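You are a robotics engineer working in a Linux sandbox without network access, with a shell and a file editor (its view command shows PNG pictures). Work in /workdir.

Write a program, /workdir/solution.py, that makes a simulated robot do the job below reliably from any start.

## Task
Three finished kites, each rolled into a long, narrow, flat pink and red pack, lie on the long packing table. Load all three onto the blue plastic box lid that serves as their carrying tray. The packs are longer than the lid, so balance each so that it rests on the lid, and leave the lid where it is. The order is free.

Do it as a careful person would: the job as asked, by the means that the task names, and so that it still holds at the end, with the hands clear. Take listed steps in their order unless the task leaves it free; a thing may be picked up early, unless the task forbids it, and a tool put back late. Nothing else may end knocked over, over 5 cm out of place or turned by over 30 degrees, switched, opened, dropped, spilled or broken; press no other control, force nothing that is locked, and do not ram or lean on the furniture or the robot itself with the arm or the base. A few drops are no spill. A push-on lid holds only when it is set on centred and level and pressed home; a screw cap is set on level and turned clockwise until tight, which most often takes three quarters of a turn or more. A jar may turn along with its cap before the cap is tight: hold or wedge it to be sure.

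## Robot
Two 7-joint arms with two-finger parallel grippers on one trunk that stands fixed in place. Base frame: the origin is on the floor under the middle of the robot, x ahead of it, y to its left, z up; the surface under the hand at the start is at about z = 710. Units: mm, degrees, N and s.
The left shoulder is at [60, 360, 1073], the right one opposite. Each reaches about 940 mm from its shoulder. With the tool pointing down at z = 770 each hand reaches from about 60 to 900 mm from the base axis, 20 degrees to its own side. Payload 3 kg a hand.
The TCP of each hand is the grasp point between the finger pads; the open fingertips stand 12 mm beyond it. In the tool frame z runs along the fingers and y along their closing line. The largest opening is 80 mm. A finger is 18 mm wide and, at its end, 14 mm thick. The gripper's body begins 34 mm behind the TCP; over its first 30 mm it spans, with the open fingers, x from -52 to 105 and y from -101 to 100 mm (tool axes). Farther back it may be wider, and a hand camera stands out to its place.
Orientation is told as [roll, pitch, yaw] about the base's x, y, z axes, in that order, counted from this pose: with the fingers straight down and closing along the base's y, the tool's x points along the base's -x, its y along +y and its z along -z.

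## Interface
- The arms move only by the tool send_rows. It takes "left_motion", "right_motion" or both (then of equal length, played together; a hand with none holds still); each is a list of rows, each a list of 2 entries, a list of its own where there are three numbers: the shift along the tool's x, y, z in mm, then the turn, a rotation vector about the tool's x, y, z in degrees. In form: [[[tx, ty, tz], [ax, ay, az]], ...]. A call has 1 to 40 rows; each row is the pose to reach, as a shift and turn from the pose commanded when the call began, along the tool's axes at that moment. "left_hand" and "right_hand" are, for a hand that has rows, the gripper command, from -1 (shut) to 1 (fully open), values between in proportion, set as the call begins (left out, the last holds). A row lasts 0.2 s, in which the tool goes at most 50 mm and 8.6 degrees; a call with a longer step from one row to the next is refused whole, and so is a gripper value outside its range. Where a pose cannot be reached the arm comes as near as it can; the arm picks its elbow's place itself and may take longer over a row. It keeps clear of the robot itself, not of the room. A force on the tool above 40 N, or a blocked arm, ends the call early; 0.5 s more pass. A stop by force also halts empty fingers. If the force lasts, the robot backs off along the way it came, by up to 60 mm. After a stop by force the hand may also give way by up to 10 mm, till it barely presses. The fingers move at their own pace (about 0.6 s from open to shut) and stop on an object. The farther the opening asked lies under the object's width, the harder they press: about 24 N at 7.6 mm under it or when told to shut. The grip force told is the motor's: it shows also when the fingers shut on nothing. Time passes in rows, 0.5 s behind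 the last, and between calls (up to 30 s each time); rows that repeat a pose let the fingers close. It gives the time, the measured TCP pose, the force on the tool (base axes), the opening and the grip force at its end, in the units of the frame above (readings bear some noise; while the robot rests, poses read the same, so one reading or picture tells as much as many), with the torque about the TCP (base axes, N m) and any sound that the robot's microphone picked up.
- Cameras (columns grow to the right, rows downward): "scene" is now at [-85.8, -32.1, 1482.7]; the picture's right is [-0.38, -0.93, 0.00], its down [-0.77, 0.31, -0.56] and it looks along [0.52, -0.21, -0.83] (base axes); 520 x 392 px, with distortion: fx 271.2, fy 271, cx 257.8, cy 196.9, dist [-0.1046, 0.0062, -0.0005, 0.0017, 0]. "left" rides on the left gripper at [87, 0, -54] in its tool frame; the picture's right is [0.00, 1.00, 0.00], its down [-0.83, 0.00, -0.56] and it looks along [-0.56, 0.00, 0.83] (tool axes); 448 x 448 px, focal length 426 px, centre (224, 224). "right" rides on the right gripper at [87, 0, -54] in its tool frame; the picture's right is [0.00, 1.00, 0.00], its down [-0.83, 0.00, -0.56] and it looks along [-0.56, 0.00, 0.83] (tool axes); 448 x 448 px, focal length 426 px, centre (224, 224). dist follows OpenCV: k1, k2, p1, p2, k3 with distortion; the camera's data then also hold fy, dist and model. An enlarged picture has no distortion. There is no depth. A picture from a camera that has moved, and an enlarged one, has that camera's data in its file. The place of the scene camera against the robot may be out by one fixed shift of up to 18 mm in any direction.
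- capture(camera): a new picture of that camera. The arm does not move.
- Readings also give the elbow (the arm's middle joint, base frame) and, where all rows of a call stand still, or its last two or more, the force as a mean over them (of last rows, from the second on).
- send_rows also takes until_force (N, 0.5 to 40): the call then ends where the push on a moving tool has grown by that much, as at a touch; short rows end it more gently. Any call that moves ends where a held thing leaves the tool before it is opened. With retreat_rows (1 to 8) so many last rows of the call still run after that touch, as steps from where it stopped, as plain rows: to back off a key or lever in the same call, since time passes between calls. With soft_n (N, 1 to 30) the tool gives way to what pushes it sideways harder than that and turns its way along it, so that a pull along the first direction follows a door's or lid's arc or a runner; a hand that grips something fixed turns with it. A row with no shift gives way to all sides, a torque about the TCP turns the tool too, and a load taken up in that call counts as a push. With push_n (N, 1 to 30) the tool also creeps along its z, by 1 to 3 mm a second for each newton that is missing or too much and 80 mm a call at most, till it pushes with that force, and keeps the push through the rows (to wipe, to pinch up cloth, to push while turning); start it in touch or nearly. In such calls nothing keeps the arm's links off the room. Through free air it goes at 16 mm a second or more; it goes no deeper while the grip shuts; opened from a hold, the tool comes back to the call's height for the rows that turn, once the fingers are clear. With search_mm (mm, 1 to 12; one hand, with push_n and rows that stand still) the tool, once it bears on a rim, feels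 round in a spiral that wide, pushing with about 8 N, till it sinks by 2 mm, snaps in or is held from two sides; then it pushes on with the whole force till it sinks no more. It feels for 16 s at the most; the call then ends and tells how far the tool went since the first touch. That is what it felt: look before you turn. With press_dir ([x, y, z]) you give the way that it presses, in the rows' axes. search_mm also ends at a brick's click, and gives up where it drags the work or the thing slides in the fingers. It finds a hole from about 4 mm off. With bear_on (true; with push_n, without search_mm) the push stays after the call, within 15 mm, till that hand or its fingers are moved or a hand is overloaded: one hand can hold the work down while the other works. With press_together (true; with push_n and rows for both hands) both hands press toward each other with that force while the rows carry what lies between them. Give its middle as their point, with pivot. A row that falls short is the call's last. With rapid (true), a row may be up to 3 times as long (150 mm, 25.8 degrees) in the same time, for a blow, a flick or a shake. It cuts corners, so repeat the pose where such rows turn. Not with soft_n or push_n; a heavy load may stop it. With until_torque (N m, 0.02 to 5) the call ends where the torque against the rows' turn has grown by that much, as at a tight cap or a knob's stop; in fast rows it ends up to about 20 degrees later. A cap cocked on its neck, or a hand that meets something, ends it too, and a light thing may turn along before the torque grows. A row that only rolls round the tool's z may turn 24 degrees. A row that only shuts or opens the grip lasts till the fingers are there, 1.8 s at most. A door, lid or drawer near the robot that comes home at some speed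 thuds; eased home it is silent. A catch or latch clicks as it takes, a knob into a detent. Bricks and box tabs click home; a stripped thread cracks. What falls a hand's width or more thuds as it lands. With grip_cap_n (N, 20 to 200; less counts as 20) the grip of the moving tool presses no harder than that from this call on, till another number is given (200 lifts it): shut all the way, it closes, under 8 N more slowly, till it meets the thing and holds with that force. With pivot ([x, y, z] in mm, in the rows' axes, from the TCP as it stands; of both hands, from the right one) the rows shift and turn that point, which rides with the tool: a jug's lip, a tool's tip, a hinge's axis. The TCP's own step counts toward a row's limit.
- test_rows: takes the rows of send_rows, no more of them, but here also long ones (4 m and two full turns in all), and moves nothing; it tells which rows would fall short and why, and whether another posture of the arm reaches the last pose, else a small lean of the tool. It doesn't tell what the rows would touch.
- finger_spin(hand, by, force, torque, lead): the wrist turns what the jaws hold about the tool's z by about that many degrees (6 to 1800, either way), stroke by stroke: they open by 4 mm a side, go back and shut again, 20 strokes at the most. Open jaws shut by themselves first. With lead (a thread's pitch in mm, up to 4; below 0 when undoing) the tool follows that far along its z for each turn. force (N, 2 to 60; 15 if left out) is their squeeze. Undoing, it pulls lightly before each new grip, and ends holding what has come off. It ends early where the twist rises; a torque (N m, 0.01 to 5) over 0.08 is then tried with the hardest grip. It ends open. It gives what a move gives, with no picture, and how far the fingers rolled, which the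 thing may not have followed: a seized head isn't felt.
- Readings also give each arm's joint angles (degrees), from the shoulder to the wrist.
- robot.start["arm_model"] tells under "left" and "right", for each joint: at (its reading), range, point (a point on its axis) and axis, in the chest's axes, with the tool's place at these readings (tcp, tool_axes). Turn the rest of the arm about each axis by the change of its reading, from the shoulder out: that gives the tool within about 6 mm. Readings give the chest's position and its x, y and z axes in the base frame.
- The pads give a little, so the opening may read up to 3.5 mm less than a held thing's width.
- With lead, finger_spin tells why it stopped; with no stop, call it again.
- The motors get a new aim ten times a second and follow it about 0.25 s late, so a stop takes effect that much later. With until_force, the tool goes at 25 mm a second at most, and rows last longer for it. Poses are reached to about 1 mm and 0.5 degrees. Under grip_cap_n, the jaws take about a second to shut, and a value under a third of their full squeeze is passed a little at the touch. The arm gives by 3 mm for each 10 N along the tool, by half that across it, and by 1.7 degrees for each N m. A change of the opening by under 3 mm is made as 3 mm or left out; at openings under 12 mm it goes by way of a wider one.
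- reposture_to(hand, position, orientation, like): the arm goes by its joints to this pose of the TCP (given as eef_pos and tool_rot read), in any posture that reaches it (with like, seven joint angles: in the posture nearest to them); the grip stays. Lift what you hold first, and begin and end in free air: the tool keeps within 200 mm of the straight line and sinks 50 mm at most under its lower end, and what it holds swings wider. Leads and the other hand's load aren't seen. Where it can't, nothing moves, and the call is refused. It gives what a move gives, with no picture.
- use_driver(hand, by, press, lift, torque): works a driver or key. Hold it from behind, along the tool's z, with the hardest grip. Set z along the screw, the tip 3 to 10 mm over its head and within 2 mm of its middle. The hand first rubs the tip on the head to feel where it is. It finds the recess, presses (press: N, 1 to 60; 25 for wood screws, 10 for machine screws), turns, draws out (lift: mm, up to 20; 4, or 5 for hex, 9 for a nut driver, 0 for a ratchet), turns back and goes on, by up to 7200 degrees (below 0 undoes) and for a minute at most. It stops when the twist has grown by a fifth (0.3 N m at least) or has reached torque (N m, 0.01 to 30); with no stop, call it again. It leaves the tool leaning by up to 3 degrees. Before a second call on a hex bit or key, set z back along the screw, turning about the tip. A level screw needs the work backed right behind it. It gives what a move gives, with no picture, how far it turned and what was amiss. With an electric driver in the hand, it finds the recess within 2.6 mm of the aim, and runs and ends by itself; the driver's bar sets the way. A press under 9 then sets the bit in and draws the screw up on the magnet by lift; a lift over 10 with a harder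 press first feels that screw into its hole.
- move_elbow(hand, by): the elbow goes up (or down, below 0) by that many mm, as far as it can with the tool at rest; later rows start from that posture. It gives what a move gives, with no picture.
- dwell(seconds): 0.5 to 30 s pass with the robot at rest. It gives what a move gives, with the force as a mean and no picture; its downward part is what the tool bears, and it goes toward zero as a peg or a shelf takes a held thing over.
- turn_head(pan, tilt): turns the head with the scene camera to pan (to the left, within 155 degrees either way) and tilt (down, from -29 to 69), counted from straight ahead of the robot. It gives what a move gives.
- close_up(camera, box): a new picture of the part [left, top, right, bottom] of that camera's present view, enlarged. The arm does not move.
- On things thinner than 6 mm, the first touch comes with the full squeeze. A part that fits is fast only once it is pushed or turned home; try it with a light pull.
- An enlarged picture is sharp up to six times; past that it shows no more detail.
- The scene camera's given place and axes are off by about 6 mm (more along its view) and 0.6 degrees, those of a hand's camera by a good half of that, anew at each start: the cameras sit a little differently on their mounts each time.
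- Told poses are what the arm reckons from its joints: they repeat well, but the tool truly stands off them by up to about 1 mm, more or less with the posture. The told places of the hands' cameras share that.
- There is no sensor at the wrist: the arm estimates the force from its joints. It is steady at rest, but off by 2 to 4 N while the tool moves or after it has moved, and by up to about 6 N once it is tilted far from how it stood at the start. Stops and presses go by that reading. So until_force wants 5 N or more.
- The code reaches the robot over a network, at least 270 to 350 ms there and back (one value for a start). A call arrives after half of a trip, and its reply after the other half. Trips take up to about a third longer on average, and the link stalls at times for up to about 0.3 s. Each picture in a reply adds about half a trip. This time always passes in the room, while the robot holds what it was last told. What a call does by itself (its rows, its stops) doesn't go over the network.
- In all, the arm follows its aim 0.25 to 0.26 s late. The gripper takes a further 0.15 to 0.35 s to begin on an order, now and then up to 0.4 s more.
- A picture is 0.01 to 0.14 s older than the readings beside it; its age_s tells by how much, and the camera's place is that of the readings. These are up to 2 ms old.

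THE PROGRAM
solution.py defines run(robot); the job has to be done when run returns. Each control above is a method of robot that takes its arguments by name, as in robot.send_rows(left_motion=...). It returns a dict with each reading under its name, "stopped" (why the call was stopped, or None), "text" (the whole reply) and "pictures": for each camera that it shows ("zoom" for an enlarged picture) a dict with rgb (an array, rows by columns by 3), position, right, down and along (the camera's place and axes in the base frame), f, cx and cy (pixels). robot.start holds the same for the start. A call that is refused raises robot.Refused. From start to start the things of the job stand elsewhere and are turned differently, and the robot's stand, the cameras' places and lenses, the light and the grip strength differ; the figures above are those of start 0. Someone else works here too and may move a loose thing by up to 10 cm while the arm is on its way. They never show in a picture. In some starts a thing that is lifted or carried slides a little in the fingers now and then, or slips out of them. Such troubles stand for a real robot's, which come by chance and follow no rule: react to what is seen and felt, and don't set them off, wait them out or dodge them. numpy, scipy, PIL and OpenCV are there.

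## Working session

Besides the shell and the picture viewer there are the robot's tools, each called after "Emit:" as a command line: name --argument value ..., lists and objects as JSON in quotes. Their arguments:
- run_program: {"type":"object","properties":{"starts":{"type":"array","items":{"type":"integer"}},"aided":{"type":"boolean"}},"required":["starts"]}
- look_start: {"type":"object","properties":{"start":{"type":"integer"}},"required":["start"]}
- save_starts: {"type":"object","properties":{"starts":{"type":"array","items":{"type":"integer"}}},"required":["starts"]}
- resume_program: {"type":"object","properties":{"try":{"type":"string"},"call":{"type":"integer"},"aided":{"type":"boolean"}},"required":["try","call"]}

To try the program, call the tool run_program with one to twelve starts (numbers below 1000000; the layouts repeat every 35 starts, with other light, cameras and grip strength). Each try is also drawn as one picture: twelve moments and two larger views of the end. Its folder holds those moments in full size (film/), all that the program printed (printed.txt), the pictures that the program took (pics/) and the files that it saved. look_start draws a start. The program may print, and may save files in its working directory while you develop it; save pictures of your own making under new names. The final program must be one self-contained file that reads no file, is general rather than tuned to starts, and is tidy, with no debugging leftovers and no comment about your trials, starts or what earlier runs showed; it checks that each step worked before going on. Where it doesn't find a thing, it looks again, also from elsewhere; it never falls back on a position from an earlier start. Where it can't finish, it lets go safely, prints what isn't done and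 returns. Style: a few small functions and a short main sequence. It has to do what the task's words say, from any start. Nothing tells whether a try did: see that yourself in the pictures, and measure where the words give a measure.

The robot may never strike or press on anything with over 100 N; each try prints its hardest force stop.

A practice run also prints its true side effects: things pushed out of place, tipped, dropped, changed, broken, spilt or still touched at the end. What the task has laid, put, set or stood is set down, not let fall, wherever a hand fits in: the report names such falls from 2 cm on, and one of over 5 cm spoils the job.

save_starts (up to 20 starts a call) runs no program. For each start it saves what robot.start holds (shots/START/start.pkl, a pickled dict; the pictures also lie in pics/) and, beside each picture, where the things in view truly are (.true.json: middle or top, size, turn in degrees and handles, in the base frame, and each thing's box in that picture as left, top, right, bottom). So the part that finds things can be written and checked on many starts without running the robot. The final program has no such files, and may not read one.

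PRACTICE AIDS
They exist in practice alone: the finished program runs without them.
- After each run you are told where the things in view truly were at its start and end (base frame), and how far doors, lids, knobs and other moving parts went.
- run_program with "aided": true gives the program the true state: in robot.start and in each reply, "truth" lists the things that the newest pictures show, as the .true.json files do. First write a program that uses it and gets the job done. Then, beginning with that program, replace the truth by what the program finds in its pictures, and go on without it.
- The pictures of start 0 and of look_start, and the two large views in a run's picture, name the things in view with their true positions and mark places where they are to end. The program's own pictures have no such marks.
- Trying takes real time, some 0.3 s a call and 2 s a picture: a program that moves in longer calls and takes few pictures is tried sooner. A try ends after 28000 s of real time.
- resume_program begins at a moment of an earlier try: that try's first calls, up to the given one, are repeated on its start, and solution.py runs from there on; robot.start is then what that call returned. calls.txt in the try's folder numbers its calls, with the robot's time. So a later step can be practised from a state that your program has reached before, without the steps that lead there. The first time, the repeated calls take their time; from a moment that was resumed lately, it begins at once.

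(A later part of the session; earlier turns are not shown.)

Emit:
run_program --starts '[30,31,32,33,34,27,1]' --aided true

```text
start 30: the program ran to its end; ended at 147 s after 57 calls; force stops 0; side effects: none; picture: runs/012_start30/film.png
truly, at the start (base frame, mm): packed kite middle [650.0, 20.0, 714.0], turned 90.0 degrees; box lid middle [437.0, -284.0, 722.0], turned -114.0 degrees; packed kite middle [615.0, 115.0, 714.0], turned -94.0 degrees; packed kite middle [653.0, 221.0, 714.0], turned 90.0 degrees; wide taped tail middle [449.0, 305.0, 710.0], its own corners [[587.0, 262.0, 710.0], [593.0, 308.0, 710.0], [311.0, 348.0, 710.0], [305.0, 302.0, 710.0]], 100% lying open; taped tail middle [425.0, 363.0, 710.0], its own corners [[545.0, 440.0, 710.0], [533.0, 457.0, 710.0], [304.0, 286.0, 710.0], [317.0, 269.0, 710.0]], 100% lying open; pack of seal bags middle [645.0, 416.0, 716.0], turned 133.0 degrees; curled ribbon middle [629.0, 443.0, 723.0], its own corners [[651.0, 397.0, 722.0], [660.0, 457.0, 726.0], [587.0, 486.0, 721.0], [626.0, 401.0, 724.0]], 100% lying open; taped tail middle [422.0, 388.0, 710.0], its own corners [[509.0, 273.0, 710.0], [354.0, 513.0, 710.0], [336.0, 502.0, 710.0], [491.0, 262.0, 710.0]], 100% lying open; curled ribbon middle [493.0, 440.0, 715.0], its own corners [[587.0, 452.0, 732.0], [559.0, 484.0, 716.0], [387.0, 416.0, 713.0], [391.0, 395.0, 710.0]], 100% lying open; curled ribbon middle [529.0, 448.0, 710.0], its own corners [[473.0, 361.0, 710.0], [598.0, 529.0, 710.0], [495.0, 437.0, 710.0], [454.0, 371.0, 710.0]], 100% lying open; curled ribbon middle [468.0, 448.0, 714.0], its own corners [[506.0, 375.0, 712.0], [483.0, 514.0, 724.0], [454.0, 526.0, 711.0], [442.0, 407.0, 711.0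]], 100% lying open; curled ribbon middle [604.0, 471.0, 719.0], its own corners [[572.0, 375.0, 710.0], [672.0, 550.0, 713.0], [585.0, 476.0, 722.0], [552.0, 379.0, 710.0]], 100% lying open; curled ribbon middle [480.0, 460.0, 710.0], its own corners [[485.0, 435.0, 710.0], [572.0, 532.0, 710.0], [369.0, 444.0, 710.0], [366.0, 423.0, 710.0]], 100% lying open; curled ribbon middle [466.0, 479.0, 710.0], its own corners [[430.0, 379.0, 711.0], [539.0, 559.0, 710.0], [448.0, 483.0, 710.0], [410.0, 385.0, 711.0]], 100% lying open; curled ribbon middle [460.0, 496.0, 711.0], its own corners [[542.0, 406.0, 710.0], [462.0, 531.0, 711.0], [366.0, 569.0, 710.0], [503.0, 421.0, 711.0]], 100% lying open
truly, at the end (base frame, mm): packed kite middle [514.0, -311.0, 737.0], turned 156.0 degrees; box lid middle [437.0, -284.0, 722.0], turned -114.0 degrees; packed kite middle [440.0, -279.0, 737.0], turned -24.0 degrees; packed kite middle [365.0, -244.0, 737.0], turned 155.0 degrees
Done: all three packs lie balanced on the lid.

start 31: the program ran to its end; ended at 148 s after 58 calls; force stops 0; side effects: none; picture: runs/012_start31/film.png
truly, at the start (base frame, mm): packed kite middle [688.0, -42.0, 714.0], turned 91.0 degrees; box lid middle [766.0, -384.0, 722.0], turned 48.0 degrees; packed kite middle [638.0, 89.0, 714.0], turned -93.0 degrees; packed kite middle [703.0, 171.0, 714.0], turned 90.0 degrees; wide taped tail middle [499.0, 255.0, 710.0], its own corners [[637.0, 212.0, 710.0], [643.0, 258.0, 710.0], [361.0, 298.0, 710.0], [355.0, 252.0, 710.0]], 100% lying open; taped tail middle [475.0, 313.0, 710.0], its own corners [[595.0, 390.0, 710.0], [583.0, 407.0, 710.0], [354.0, 236.0, 710.0], [367.0, 219.0, 710.0]], 100% lying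 open; taped tail middle [473.0, 338.0, 710.0], its own corners [[559.0, 223.0, 710.0], [404.0, 463.0, 710.0], [386.0, 452.0, 710.0], [541.0, 212.0, 710.0]], 100% lying open; curled ribbon middle [543.0, 390.0, 715.0], its own corners [[637.0, 402.0, 732.0], [609.0, 434.0, 716.0], [437.0, 366.0, 713.0], [441.0, 345.0, 710.0]], 100% lying open; curled ribbon middle [518.0, 398.0, 714.0], its own corners [[556.0, 325.0, 712.0], [533.0, 464.0, 724.0], [504.0, 476.0, 711.0], [492.0, 357.0, 711.0]], 100% lying open; curled ribbon middle [579.0, 398.0, 710.0], its own corners [[523.0, 311.0, 710.0], [648.0, 479.0, 710.0], [545.0, 387.0, 710.0], [504.0, 321.0, 710.0]], 100% lying open; curled ribbon middle [530.0, 410.0, 710.0], its own corners [[535.0, 385.0, 710.0], [622.0, 482.0, 710.0], [419.0, 394.0, 710.0], [416.0, 373.0, 710.0]], 100% lying open; pack of seal bags middle [695.0, 366.0, 716.0], turned 133.0 degrees; curled ribbon middle [516.0, 429.0, 710.0], its own corners [[480.0, 329.0, 711.0], [589.0, 509.0, 710.0], [498.0, 433.0, 710.0], [460.0, 335.0, 711.0]], 100% lying open; curled ribbon middle [679.0, 393.0, 723.0], its own corners [[701.0, 347.0, 722.0], [710.0, 407.0, 726.0], [637.0, 436.0, 721.0], [676.0, 351.0, 724.0]], 100% lying open; curled ribbon middle [509.0, 445.0, 711.0], its own corners [[486.0, 338.0, 710.0], [587.0, 536.0, 711.0], [477.0, 435.0, 710.0], [466.0, 333.0, 713.0]], 100% lying open; curled ribbon middle [510.0, 446.0, 711.0], its own corners [[592.0, 356.0, 710.0], [512.0, 481.0, 711.0], [416.0, 519.0, 710.0], [553.0, 371.0, 711.0]], 100% lying open
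truly, at the end (base frame, mm): packed kite middle [829.0, -439.0, 737.0], turned 137.0 degrees; box lid middle [766.0, -384.0, 722.0], turned 48.0 degrees; packed kite middle [764.0, -387.0, 737.0], turned -43.0 degrees; packed kite middle [711.0, -325.0, 737.0], turned 138.0 degrees
Done: all three packs lie balanced on the lid.

start 32: the program ran to its end; ended at 178 s after 69 calls; force stops 0; side effects: none; picture: runs/012_start32/film.png
truly, at the start (base frame, mm): packed kite middle [650.0, -30.0, 714.0], turned 90.0 degrees; box lid middle [532.0, -412.0, 722.0], turned 67.0 degrees; packed kite middle [650.0, 70.0, 714.0], turned 90.0 degrees; packed kite middle [653.0, 171.0, 714.0], turned 90.0 degrees; pack of seal bags middle [645.0, 366.0, 716.0], turned 133.0 degrees; curled ribbon middle [629.0, 393.0, 723.0], its own corners [[651.0, 347.0, 722.0], [660.0, 407.0, 726.0], [587.0, 436.0, 721.0], [626.0, 351.0, 724.0]], 100% lying open; curled ribbon middle [604.0, 421.0, 719.0], its own corners [[572.0, 325.0, 710.0], [672.0, 500.0, 713.0], [585.0, 426.0, 722.0], [552.0, 329.0, 710.0]], 100% lying open; curled ribbon middle [529.0, 398.0, 710.0], its own corners [[473.0, 311.0, 710.0], [598.0, 479.0, 710.0], [495.0, 387.0, 710.0], [454.0, 321.0, 710.0]], 100% lying open; curled ribbon middle [493.0, 390.0, 715.0], its own corners [[587.0, 402.0, 732.0], [559.0, 434.0, 716.0], [387.0, 366.0, 713.0], [391.0, 345.0, 710.0]], 100% lying open; wide taped tail middle [449.0, 255.0, 710.0], its own corners [[587.0, 212.0, 710.0], [593.0, 258.0, 710.0], [311.0, 298.0, 710.0], [305.0, 252.0, 710.0]], 100% lying open; curled ribbon middle [468.0, 398.0, 714.0], its own corners [[506.0, 325.0, 712.0], [483.0, 464.0, 724.0], [454.0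, 476.0, 711.0], [442.0, 357.0, 711.0]], 100% lying open; curled ribbon middle [480.0, 410.0, 710.0], its own corners [[485.0, 385.0, 710.0], [572.0, 482.0, 710.0], [369.0, 394.0, 710.0], [366.0, 373.0, 710.0]], 100% lying open; wide rainbow ribbon middle [782.0, 374.0, 713.0], its own corners [[820.0, 219.0, 712.0], [781.0, 536.0, 710.0], [748.0, 533.0, 710.0], [783.0, 233.0, 716.0]], 100% lying open; taped tail middle [425.0, 313.0, 710.0], its own corners [[545.0, 390.0, 710.0], [533.0, 407.0, 710.0], [304.0, 236.0, 710.0], [317.0, 219.0, 710.0]], 100% lying open; taped tail middle [423.0, 338.0, 710.0], its own corners [[509.0, 223.0, 710.0], [354.0, 463.0, 710.0], [336.0, 452.0, 710.0], [491.0, 212.0, 710.0]], 100% lying open; curled ribbon middle [466.0, 429.0, 710.0], its own corners [[430.0, 329.0, 711.0], [539.0, 509.0, 710.0], [448.0, 433.0, 710.0], [410.0, 335.0, 711.0]], 100% lying open
truly, at the end (base frame, mm): packed kite middle [604.0, -436.0, 737.0], turned 157.0 degrees; box lid middle [532.0, -412.0, 722.0], turned 67.0 degrees; packed kite middle [529.0, -403.0, 737.0], turned 157.0 degrees; packed kite middle [452.0, -369.0, 737.0], turned 157.0 degrees
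Done: all three packs lie balanced on the lid.

start 33: the program ran to its end; ended at 181 s after 69 calls; force stops 0; side effects: none; picture: runs/012_start33/film.png
truly, at the start (base frame, mm): packed kite middle [700.0, -30.0, 714.0], turned 90.0 degrees; box lid middle [693.0, -503.0, 722.0], turned 52.0 degrees; packed kite middle [700.0, 70.0, 714.0], turned 90.0 degrees; packed kite middle [703.0, 171.0, 714.0], turned 90.0 degrees; wide taped tail middle [499.0, 255.0, 710.0], its own corners [[637.0, 212.0, 710.0], [643.0, 257.0, 710.0], [361.0, 298.0, 710.0], [355.0, 252.0, 710.0]], 100% lying open; pack of seal bags middle [696.0, 366.0, 716.0], turned 133.0 degrees; curled ribbon middle [680.0, 393.0, 723.0], its own corners [[701.0, 346.0, 722.0], [711.0, 407.0, 726.0], [637.0, 436.0, 721.0], [676.0, 351.0, 724.0]], 100% lying open; taped tail middle [475.0, 313.0, 710.0], its own corners [[595.0, 390.0, 710.0], [583.0, 407.0, 710.0], [354.0, 236.0, 710.0], [367.0, 219.0, 710.0]], 100% lying open; taped tail middle [473.0, 337.0, 710.0], its own corners [[559.0, 223.0, 710.0], [404.0, 463.0, 710.0], [387.0, 452.0, 710.0], [541.0, 211.0, 710.0]], 100% lying open; curled ribbon middle [579.0, 398.0, 710.0], its own corners [[523.0, 311.0, 710.0], [648.0, 479.0, 710.0], [545.0, 387.0, 710.0], [504.0, 321.0, 710.0]], 100% lying open; curled ribbon middle [543.0, 390.0, 715.0], its own corners [[637.0, 402.0, 732.0], [609.0, 434.0, 716.0], [437.0, 366.0, 713.0], [441.0, 345.0, 710.0]], 100% lying open; curled ribbon middle [654.0, 421.0, 719.0], its own corners [[623.0, 325.0, 710.0], [722.0, 500.0, 713.0], [635.0, 426.0, 722.0], [602.0, 329.0, 710.0]], 100% lying open; curled ribbon middle [519.0, 398.0, 714.0], its own corners [[556.0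, 325.0, 712.0], [533.0, 464.0, 724.0], [504.0, 476.0, 711.0], [492.0, 357.0, 711.0]], 100% lying open; curled ribbon middle [530.0, 410.0, 710.0], its own corners [[535.0, 385.0, 710.0], [623.0, 482.0, 710.0], [419.0, 394.0, 710.0], [417.0, 373.0, 710.0]], 100% lying open; wide rainbow ribbon middle [832.0, 374.0, 713.0], its own corners [[870.0, 219.0, 712.0], [831.0, 535.0, 710.0], [798.0, 532.0, 710.0], [833.0, 232.0, 716.0]], 100% lying open; wide pack of sealing strips middle [917.0, 262.0, 713.0], its own corners [[1051.0, 242.0, 711.0], [1049.0, 288.0, 711.0], [784.0, 282.0, 711.0], [786.0, 236.0, 711.0]], 100% lying open
truly, at the end (base frame, mm): packed kite middle [751.0, -548.0, 737.0], turned 142.0 degrees; box lid middle [693.0, -503.0, 722.0], turned 52.0 degrees; packed kite middle [689.0, -491.0, 737.0], turned 142.0 degrees; packed kite middle [628.0, -438.0, 737.0], turned 141.0 degrees
Done: all three packs lie balanced on the lid.

start 34: the program ran to its end; ended at 187 s after 72 calls; force stops 0; side effects: none; picture: runs/012_start34/film.png
truly, at the start (base frame, mm): packed kite middle [875.0, 46.0, 714.0], turned -91.0 degrees; box lid middle [651.0, -237.0, 722.0], turned 152.0 degrees; packed kite middle [650.0, 170.0, 714.0], turned 90.0 degrees; packed kite middle [653.0, 271.0, 714.0], turned 90.0 degrees; pack of seal bags middle [646.0, 466.0, 716.0], turned 133.0 degrees; curled ribbon middle [630.0, 493.0, 723.0], its own corners [[651.0, 446.0, 722.0], [661.0, 507.0, 726.0], [587.0, 536.0, 721.0], [626.0, 451.0, 724.0]], 100% lying open; wide taped tail middle [449.0, 355.0, 710.0], its own corners [[587.0, 312.0, 710.0], [593.0, 357.0, 710.0], [311.0, 398.0, 710.0], [305.0, 352.0, 710.0]], 100%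 lying open; curled ribbon middle [493.0, 490.0, 715.0], its own corners [[587.0, 502.0, 732.0], [559.0, 534.0, 716.0], [387.0, 466.0, 713.0], [391.0, 445.0, 710.0]], 100% lying open; curled ribbon middle [529.0, 498.0, 710.0], its own corners [[473.0, 411.0, 710.0], [598.0, 579.0, 710.0], [495.0, 487.0, 710.0], [454.0, 421.0, 710.0]], 100% lying open; curled ribbon middle [604.0, 521.0, 719.0], its own corners [[573.0, 425.0, 710.0], [672.0, 600.0, 713.0], [585.0, 526.0, 722.0], [552.0, 429.0, 710.0]], 100% lying open; taped tail middle [425.0, 413.0, 710.0], its own corners [[545.0, 490.0, 710.0], [533.0, 507.0, 710.0], [304.0, 336.0, 710.0], [317.0, 319.0, 710.0]], 100% lying open; curled ribbon middle [469.0, 498.0, 714.0], its own corners [[506.0, 425.0, 712.0], [483.0, 564.0, 724.0], [454.0, 576.0, 711.0], [442.0, 457.0, 711.0]], 100% lying open; taped tail middle [423.0, 437.0, 710.0], its own corners [[509.0, 323.0, 710.0], [354.0, 563.0, 710.0], [337.0, 552.0, 710.0], [491.0, 311.0, 710.0]], 100% lying open; curled ribbon middle [480.0, 510.0, 710.0], its own corners [[485.0, 485.0, 710.0], [573.0, 582.0, 710.0], [369.0, 494.0, 710.0], [367.0, 473.0, 710.0]], 100% lying open; curled ribbon middle [467.0, 529.0, 710.0], its own corners [[430.0, 429.0, 711.0], [539.0, 608.0, 710.0], [448.0, 533.0, 710.0], [410.0, 435.0, 711.0]], 100% lying open; curled ribbon middle [461.0, 546.0, 711.0], its own corners [[542.0, 455.0, 710.0], [462.0, 581.0, 711.0], [366.0, 619.0, 710.0], [503.0, 471.0, 711.0]], 100% lying open
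truly, at the end (base frame, mm): packed kite middle [627.0, -321.0, 737.0], turned -117.0 degrees; box lid middle [651.0, -237.0, 722.0], turned 153.0 degrees; packed kite middle [669.0, -249.0, 737.0], turned 63.0 degrees; packed kite middle [693.0, -172.0, 737.0], turned 63.0 degrees
truly, parts that move: tape reel turns from 0 (shut) to 360 (open) degrees: 0 at the start, 0 to 0 on the way, 0 at the end
Done: all three packs lie balanced on the lid.

start 27: the program ran to its end; ended at 168 s after 66 calls; force stops 0; side effects: none; picture: runs/012_start27/film.png
truly, at the start (base frame, mm): packed kite middle [650.0, 20.0, 714.0], turned 90.0 degrees; box lid middle [504.0, -362.0, 722.0], turned -176.0 degrees; packed kite middle [650.0, 120.0, 714.0], turned 90.0 degrees; packed kite middle [678.0, 184.0, 714.0], turned 90.0 degrees; wide taped tail middle [449.0, 305.0, 710.0], its own corners [[587.0, 262.0, 710.0], [593.0, 308.0, 710.0], [311.0, 348.0, 710.0], [305.0, 302.0, 710.0]], 100% lying open; pack of seal bags middle [645.0, 416.0, 716.0], turned 133.0 degrees; curled ribbon middle [629.0, 443.0, 723.0], its own corners [[651.0, 397.0, 722.0], [660.0, 457.0, 726.0], [587.0, 486.0, 721.0], [626.0, 401.0, 724.0]], 100% lying open; taped tail middle [425.0, 363.0, 710.0], its own corners [[545.0, 440.0, 710.0], [533.0, 457.0, 710.0], [304.0, 286.0, 710.0], [317.0, 269.0, 710.0]], 100% lying open; curled ribbon middle [493.0, 440.0, 715.0], its own corners [[587.0, 452.0, 732.0], [559.0, 484.0, 716.0], [387.0, 416.0, 713.0], [391.0, 395.0, 710.0]], 100% lying open; curled ribbon middle [529.0, 448.0, 710.0], its own corners [[473.0, 361.0, 710.0], [598.0, 529.0, 710.0], [495.0, 437.0, 710.0], [454.0, 371.0, 710.0]], 100%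 lying open; taped tail middle [422.0, 388.0, 710.0], its own corners [[509.0, 273.0, 710.0], [354.0, 513.0, 710.0], [336.0, 502.0, 710.0], [491.0, 262.0, 710.0]], 100% lying open; curled ribbon middle [604.0, 471.0, 719.0], its own corners [[572.0, 375.0, 710.0], [672.0, 550.0, 713.0], [585.0, 476.0, 722.0], [552.0, 379.0, 710.0]], 100% lying open; curled ribbon middle [468.0, 448.0, 714.0], its own corners [[506.0, 375.0, 712.0], [483.0, 514.0, 724.0], [454.0, 526.0, 711.0], [442.0, 407.0, 711.0]], 100% lying open; curled ribbon middle [480.0, 460.0, 710.0], its own corners [[485.0, 435.0, 710.0], [572.0, 532.0, 710.0], [369.0, 444.0, 710.0], [366.0, 423.0, 710.0]], 100% lying open; curled ribbon middle [466.0, 479.0, 710.0], its own corners [[430.0, 379.0, 711.0], [539.0, 559.0, 710.0], [448.0, 483.0, 710.0], [410.0, 385.0, 711.0]], 100% lying open; curled ribbon middle [460.0, 496.0, 711.0], its own corners [[542.0, 406.0, 710.0], [462.0, 531.0, 711.0], [366.0, 569.0, 710.0], [503.0, 421.0, 711.0]], 100% lying open
truly, at the end (base frame, mm): packed kite middle [562.0, -437.0, 737.0], turned 95.0 degrees; box lid middle [504.0, -362.0, 722.0], turned -176.0 degrees; packed kite middle [551.0, -354.0, 737.0], turned 94.0 degrees; packed kite middle [545.0, -274.0, 737.0], turned 94.0 degrees
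truly, parts that move: tape reel turns from 0 (shut) to 360 (open) degrees: 0 at the start, 0 to 0 on the way, 0 at the end
Done: all three packs lie balanced on the lid.

start 1: the program ran to its end; ended at 191 s after 72 calls; force stops 0; side effects: none; picture: runs/012_start1/film.png
truly, at the start (base frame, mm): packed kite middle [849.0, 53.0, 714.0], turned 89.0 degrees; box lid middle [665.0, -244.0, 722.0], turned 52.0 degrees; packed kite middle [700.0, 170.0, 714.0], turned 90.0 degrees; packed kite middle [703.0, 271.0, 714.0], turned 90.0 degrees; wide taped tail middle [499.0, 355.0, 710.0], its own corners [[637.0, 312.0, 710.0], [643.0, 358.0, 710.0], [361.0, 398.0, 710.0], [355.0, 352.0, 710.0]], 100% lying open; taped tail middle [475.0, 413.0, 710.0], its own corners [[595.0, 490.0, 710.0], [582.0, 507.0, 710.0], [354.0, 336.0, 710.0], [367.0, 319.0, 710.0]], 100% lying open; taped tail middle [472.0, 438.0, 710.0], its own corners [[559.0, 323.0, 710.0], [404.0, 563.0, 710.0], [386.0, 552.0, 710.0], [541.0, 312.0, 710.0]], 100% lying open; curled ribbon middle [543.0, 490.0, 715.0], its own corners [[637.0, 502.0, 732.0], [609.0, 534.0, 716.0], [437.0, 466.0, 713.0], [441.0, 445.0, 710.0]], 100% lying open; curled ribbon middle [518.0, 498.0, 714.0], its own corners [[556.0, 425.0, 712.0], [533.0, 564.0, 724.0], [504.0, 576.0, 711.0], [492.0, 457.0, 711.0]], 100% lying open; curled ribbon middle [579.0, 498.0, 710.0], its own corners [[523.0, 411.0, 710.0], [648.0, 579.0, 710.0], [545.0, 487.0, 710.0], [504.0, 421.0, 710.0]], 100% lying open; curled ribbon middle [529.0, 510.0, 710.0], its own corners [[535.0, 485.0, 710.0], [622.0, 582.0, 710.0], [419.0, 494.0, 710.0], [416.0, 473.0, 710.0]], 100% lying open; curled ribbon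 middle [516.0, 529.0, 710.0], its own corners [[480.0, 429.0, 711.0], [588.0, 609.0, 710.0], [498.0, 533.0, 710.0], [460.0, 435.0, 711.0]], 100% lying open; pack of seal bags middle [695.0, 466.0, 716.0], turned 133.0 degrees; curled ribbon middle [679.0, 493.0, 723.0], its own corners [[701.0, 447.0, 722.0], [710.0, 507.0, 726.0], [637.0, 536.0, 721.0], [676.0, 451.0, 724.0]], 100% lying open; curled ribbon middle [509.0, 545.0, 711.0], its own corners [[486.0, 438.0, 710.0], [587.0, 636.0, 711.0], [477.0, 535.0, 710.0], [466.0, 433.0, 713.0]], 100% lying open; curled ribbon middle [510.0, 546.0, 711.0], its own corners [[592.0, 456.0, 710.0], [512.0, 581.0, 711.0], [416.0, 619.0, 710.0], [553.0, 471.0, 711.0]], 100% lying open
truly, at the end (base frame, mm): packed kite middle [734.0, -289.0, 737.0], turned 142.0 degrees; box lid middle [665.0, -244.0, 722.0], turned 52.0 degrees; packed kite middle [666.0, -239.0, 737.0], turned 142.0 degrees; packed kite middle [601.0, -186.0, 737.0], turned 141.0 degrees
Done: all three packs lie balanced on the lid.
```

```bash
cd /workdir && python3 dev/rep.py 012
```

```text
===== 012_start1 Done: all three packs lie balanced on the lid.
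#0 NEWLID [664.4 -239.7 51.3] 
  r-150 [842.4 53.5 -1.5]>[728.4 -290.9 51.3] T722.3 T747.7 
  r-100 [698.2 170.7 -0.8]>[664.4 -239.7 51.3] T722.7 <pitch 815-831> T747.3 
  l0 [699.9 268.7 -0.8]>[600.0 160.0 0.0] T722.3 T723.6 
  r0 [598.0 161.0 0.0]>[600.4 -188.5 51.3] T722.4 T747.4 
  end    TRUE p[734.0 -289.0 737.0 52.0]733-741 b[665.0 -244.0 722.0 52.0]710-733 p[666.0 -239.0 737.0 52.0]733-741 p[601.0 -186.0 737.0 51.0]733-741
===== 012_start27 Done: all three packs lie balanced on the lid.
#0 NEWLID [516.6 -358.4 5.1] 
  r0 [654.3 25.6 0.8]>[563.8 -436.5 5.1] T723.0 T747.5 
  r-10 [653.6 125.6 0.5]>[556.5 -354.9 5.1] T731.0 
  r0 [655.2 89.6 0.5]>[556.5 -354.9 5.1] T723.1 <pitch 773-785> T747.4 
  l-90 [679.5 187.0 0.5]>[549.2 -273.2 5.1] T722.6 <pitch 814-826> T747.2 
  end    TRUE p[562.0 -437.0 737.0 5.0]733-741 b[504.0 -362.0 722.0 4.0]710-733 p[551.0 -354.0 737.0 4.0]733-741 p[545.0 -274.0 737.0 4.0]733-741
===== 012_start30 Done: all three packs lie balanced on the lid.
#0 NEWLID [434.6 -285.2 65.4] 
  r0 [651.0 25.0 0.0]>[513.3 -310.2 65.4] T722.4 <pitch 773-786> T747.0 
  r0 [617.1 119.9 -4.0]>[438.8 -276.1 65.4] T722.5 T746.9 
  l0 [653.0 227.0 0.0]>[364.2 -242.0 65.4] T722.1 T747.0 
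  end    TRUE p[514.0 -311.0 737.0 66.0]733-741 b[437.0 -284.0 722.0 66.0]710-733 p[440.0 -279.0 737.0 66.0]733-741 p[365.0 -244.0 737.0 65.0]733-741
===== 012_start31 Done: all three packs lie balanced on the lid.
#0 NEWLID [765.7 -386.0 47.5] 
  r-20 [685.0 -43.0 0.4]>[826.2 -441.3 47.5] T722.4 <pitch 779-794> T747.0 
  r0 [639.8 86.3 -4.0]>[765.7 -386.0 47.5] T722.6 T752.2 T752.2 
  r-100 [698.0 168.0 -0.4]>[705.2 -330.6 47.5] T722.8 T747.8 
  end    TRUE p[829.0 -439.0 737.0 47.0]733-741 b[766.0 -384.0 722.0 48.0]710-733 p[764.0 -387.0 737.0 47.0]733-741 p[711.0 -325.0 737.0 48.0]733-741
===== 012_start32 Done: all three packs lie balanced on the lid.
#0 NEWLID [527.8 -406.1 66.6] 
  r0 [647.0 -21.0 0.0]>[603.1 -438.6 66.6] T722.1 <pitch 772-786> T746.4 
  r0 [647.0 80.0 0.0]>[527.8 -406.1 66.6] T722.0 T751.7 T751.7 
  r-60 [651.0 180.0 0.0]>[452.5 -373.5 66.6] T723.0 #50 stopped in row 10 (right hand): the held thing left the tool 
  r-50 [642.3 179.7 -1.0]>[452.5 -373.5 66.6] T722.8 T747.2 
  end    TRUE p[604.0 -436.0 737.0 67.0]733-741 b[532.0 -412.0 722.0 67.0]710-733 p[529.0 -403.0 737.0 67.0]733-741 p[452.0 -369.0 737.0 67.0]733-741
===== 012_start33 Done: all three packs lie balanced on the lid.
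#0 NEWLID [689.4 -493.0 51.7] 
  r0 [696.0 -26.0 0.0]>[753.7 -543.8 51.7] T722.2 #20 stopped in row 26 (right hand): the held thing left the tool 
  r0 [744.9 -506.3 49.3]>[753.7 -543.8 51.7] T746.0 
  r-20 [697.0 73.0 0.0]>[689.4 -493.0 51.7] T722.2 T746.8 
  r-100 [699.0 171.0 0.0]>[625.0 -442.2 51.7] T723.1 <pitch 792-836> T749.9 
  end    TRUE p[751.0 -548.0 737.0 52.0]733-741 b[693.0 -503.0 722.0 52.0]710-733 p[689.0 -491.0 737.0 52.0]733-741 p[628.0 -438.0 737.0 51.0]733-741
===== 012_start34 Done: all three packs lie balanced on the lid.
#0 NEWLID [654.7 -242.9 -26.8] 
  l-120 [865.0 46.0 -0.2]>[680.0 60.0 0.0] T722.2 T723.3 
  r0 [678.0 57.0 -0.2]>[617.7 -316.1 -26.8] T722.6 T747.2 
  r-40 [636.0 172.0 0.2]>[654.7 -242.9 -26.8] T722.4 T747.0 
  l-70 [650.0 272.0 0.2]>[691.6 -169.7 -26.8] T722.7 <pitch 804-818> T747.4 
  end    TRUE p[627.0 -321.0 737.0 -27.0]733-741 b[651.0 -237.0 722.0 -27.0]710-733 p[669.0 -249.0 737.0 -27.0]733-741 p[693.0 -172.0 737.0 -27.0]733-741
```

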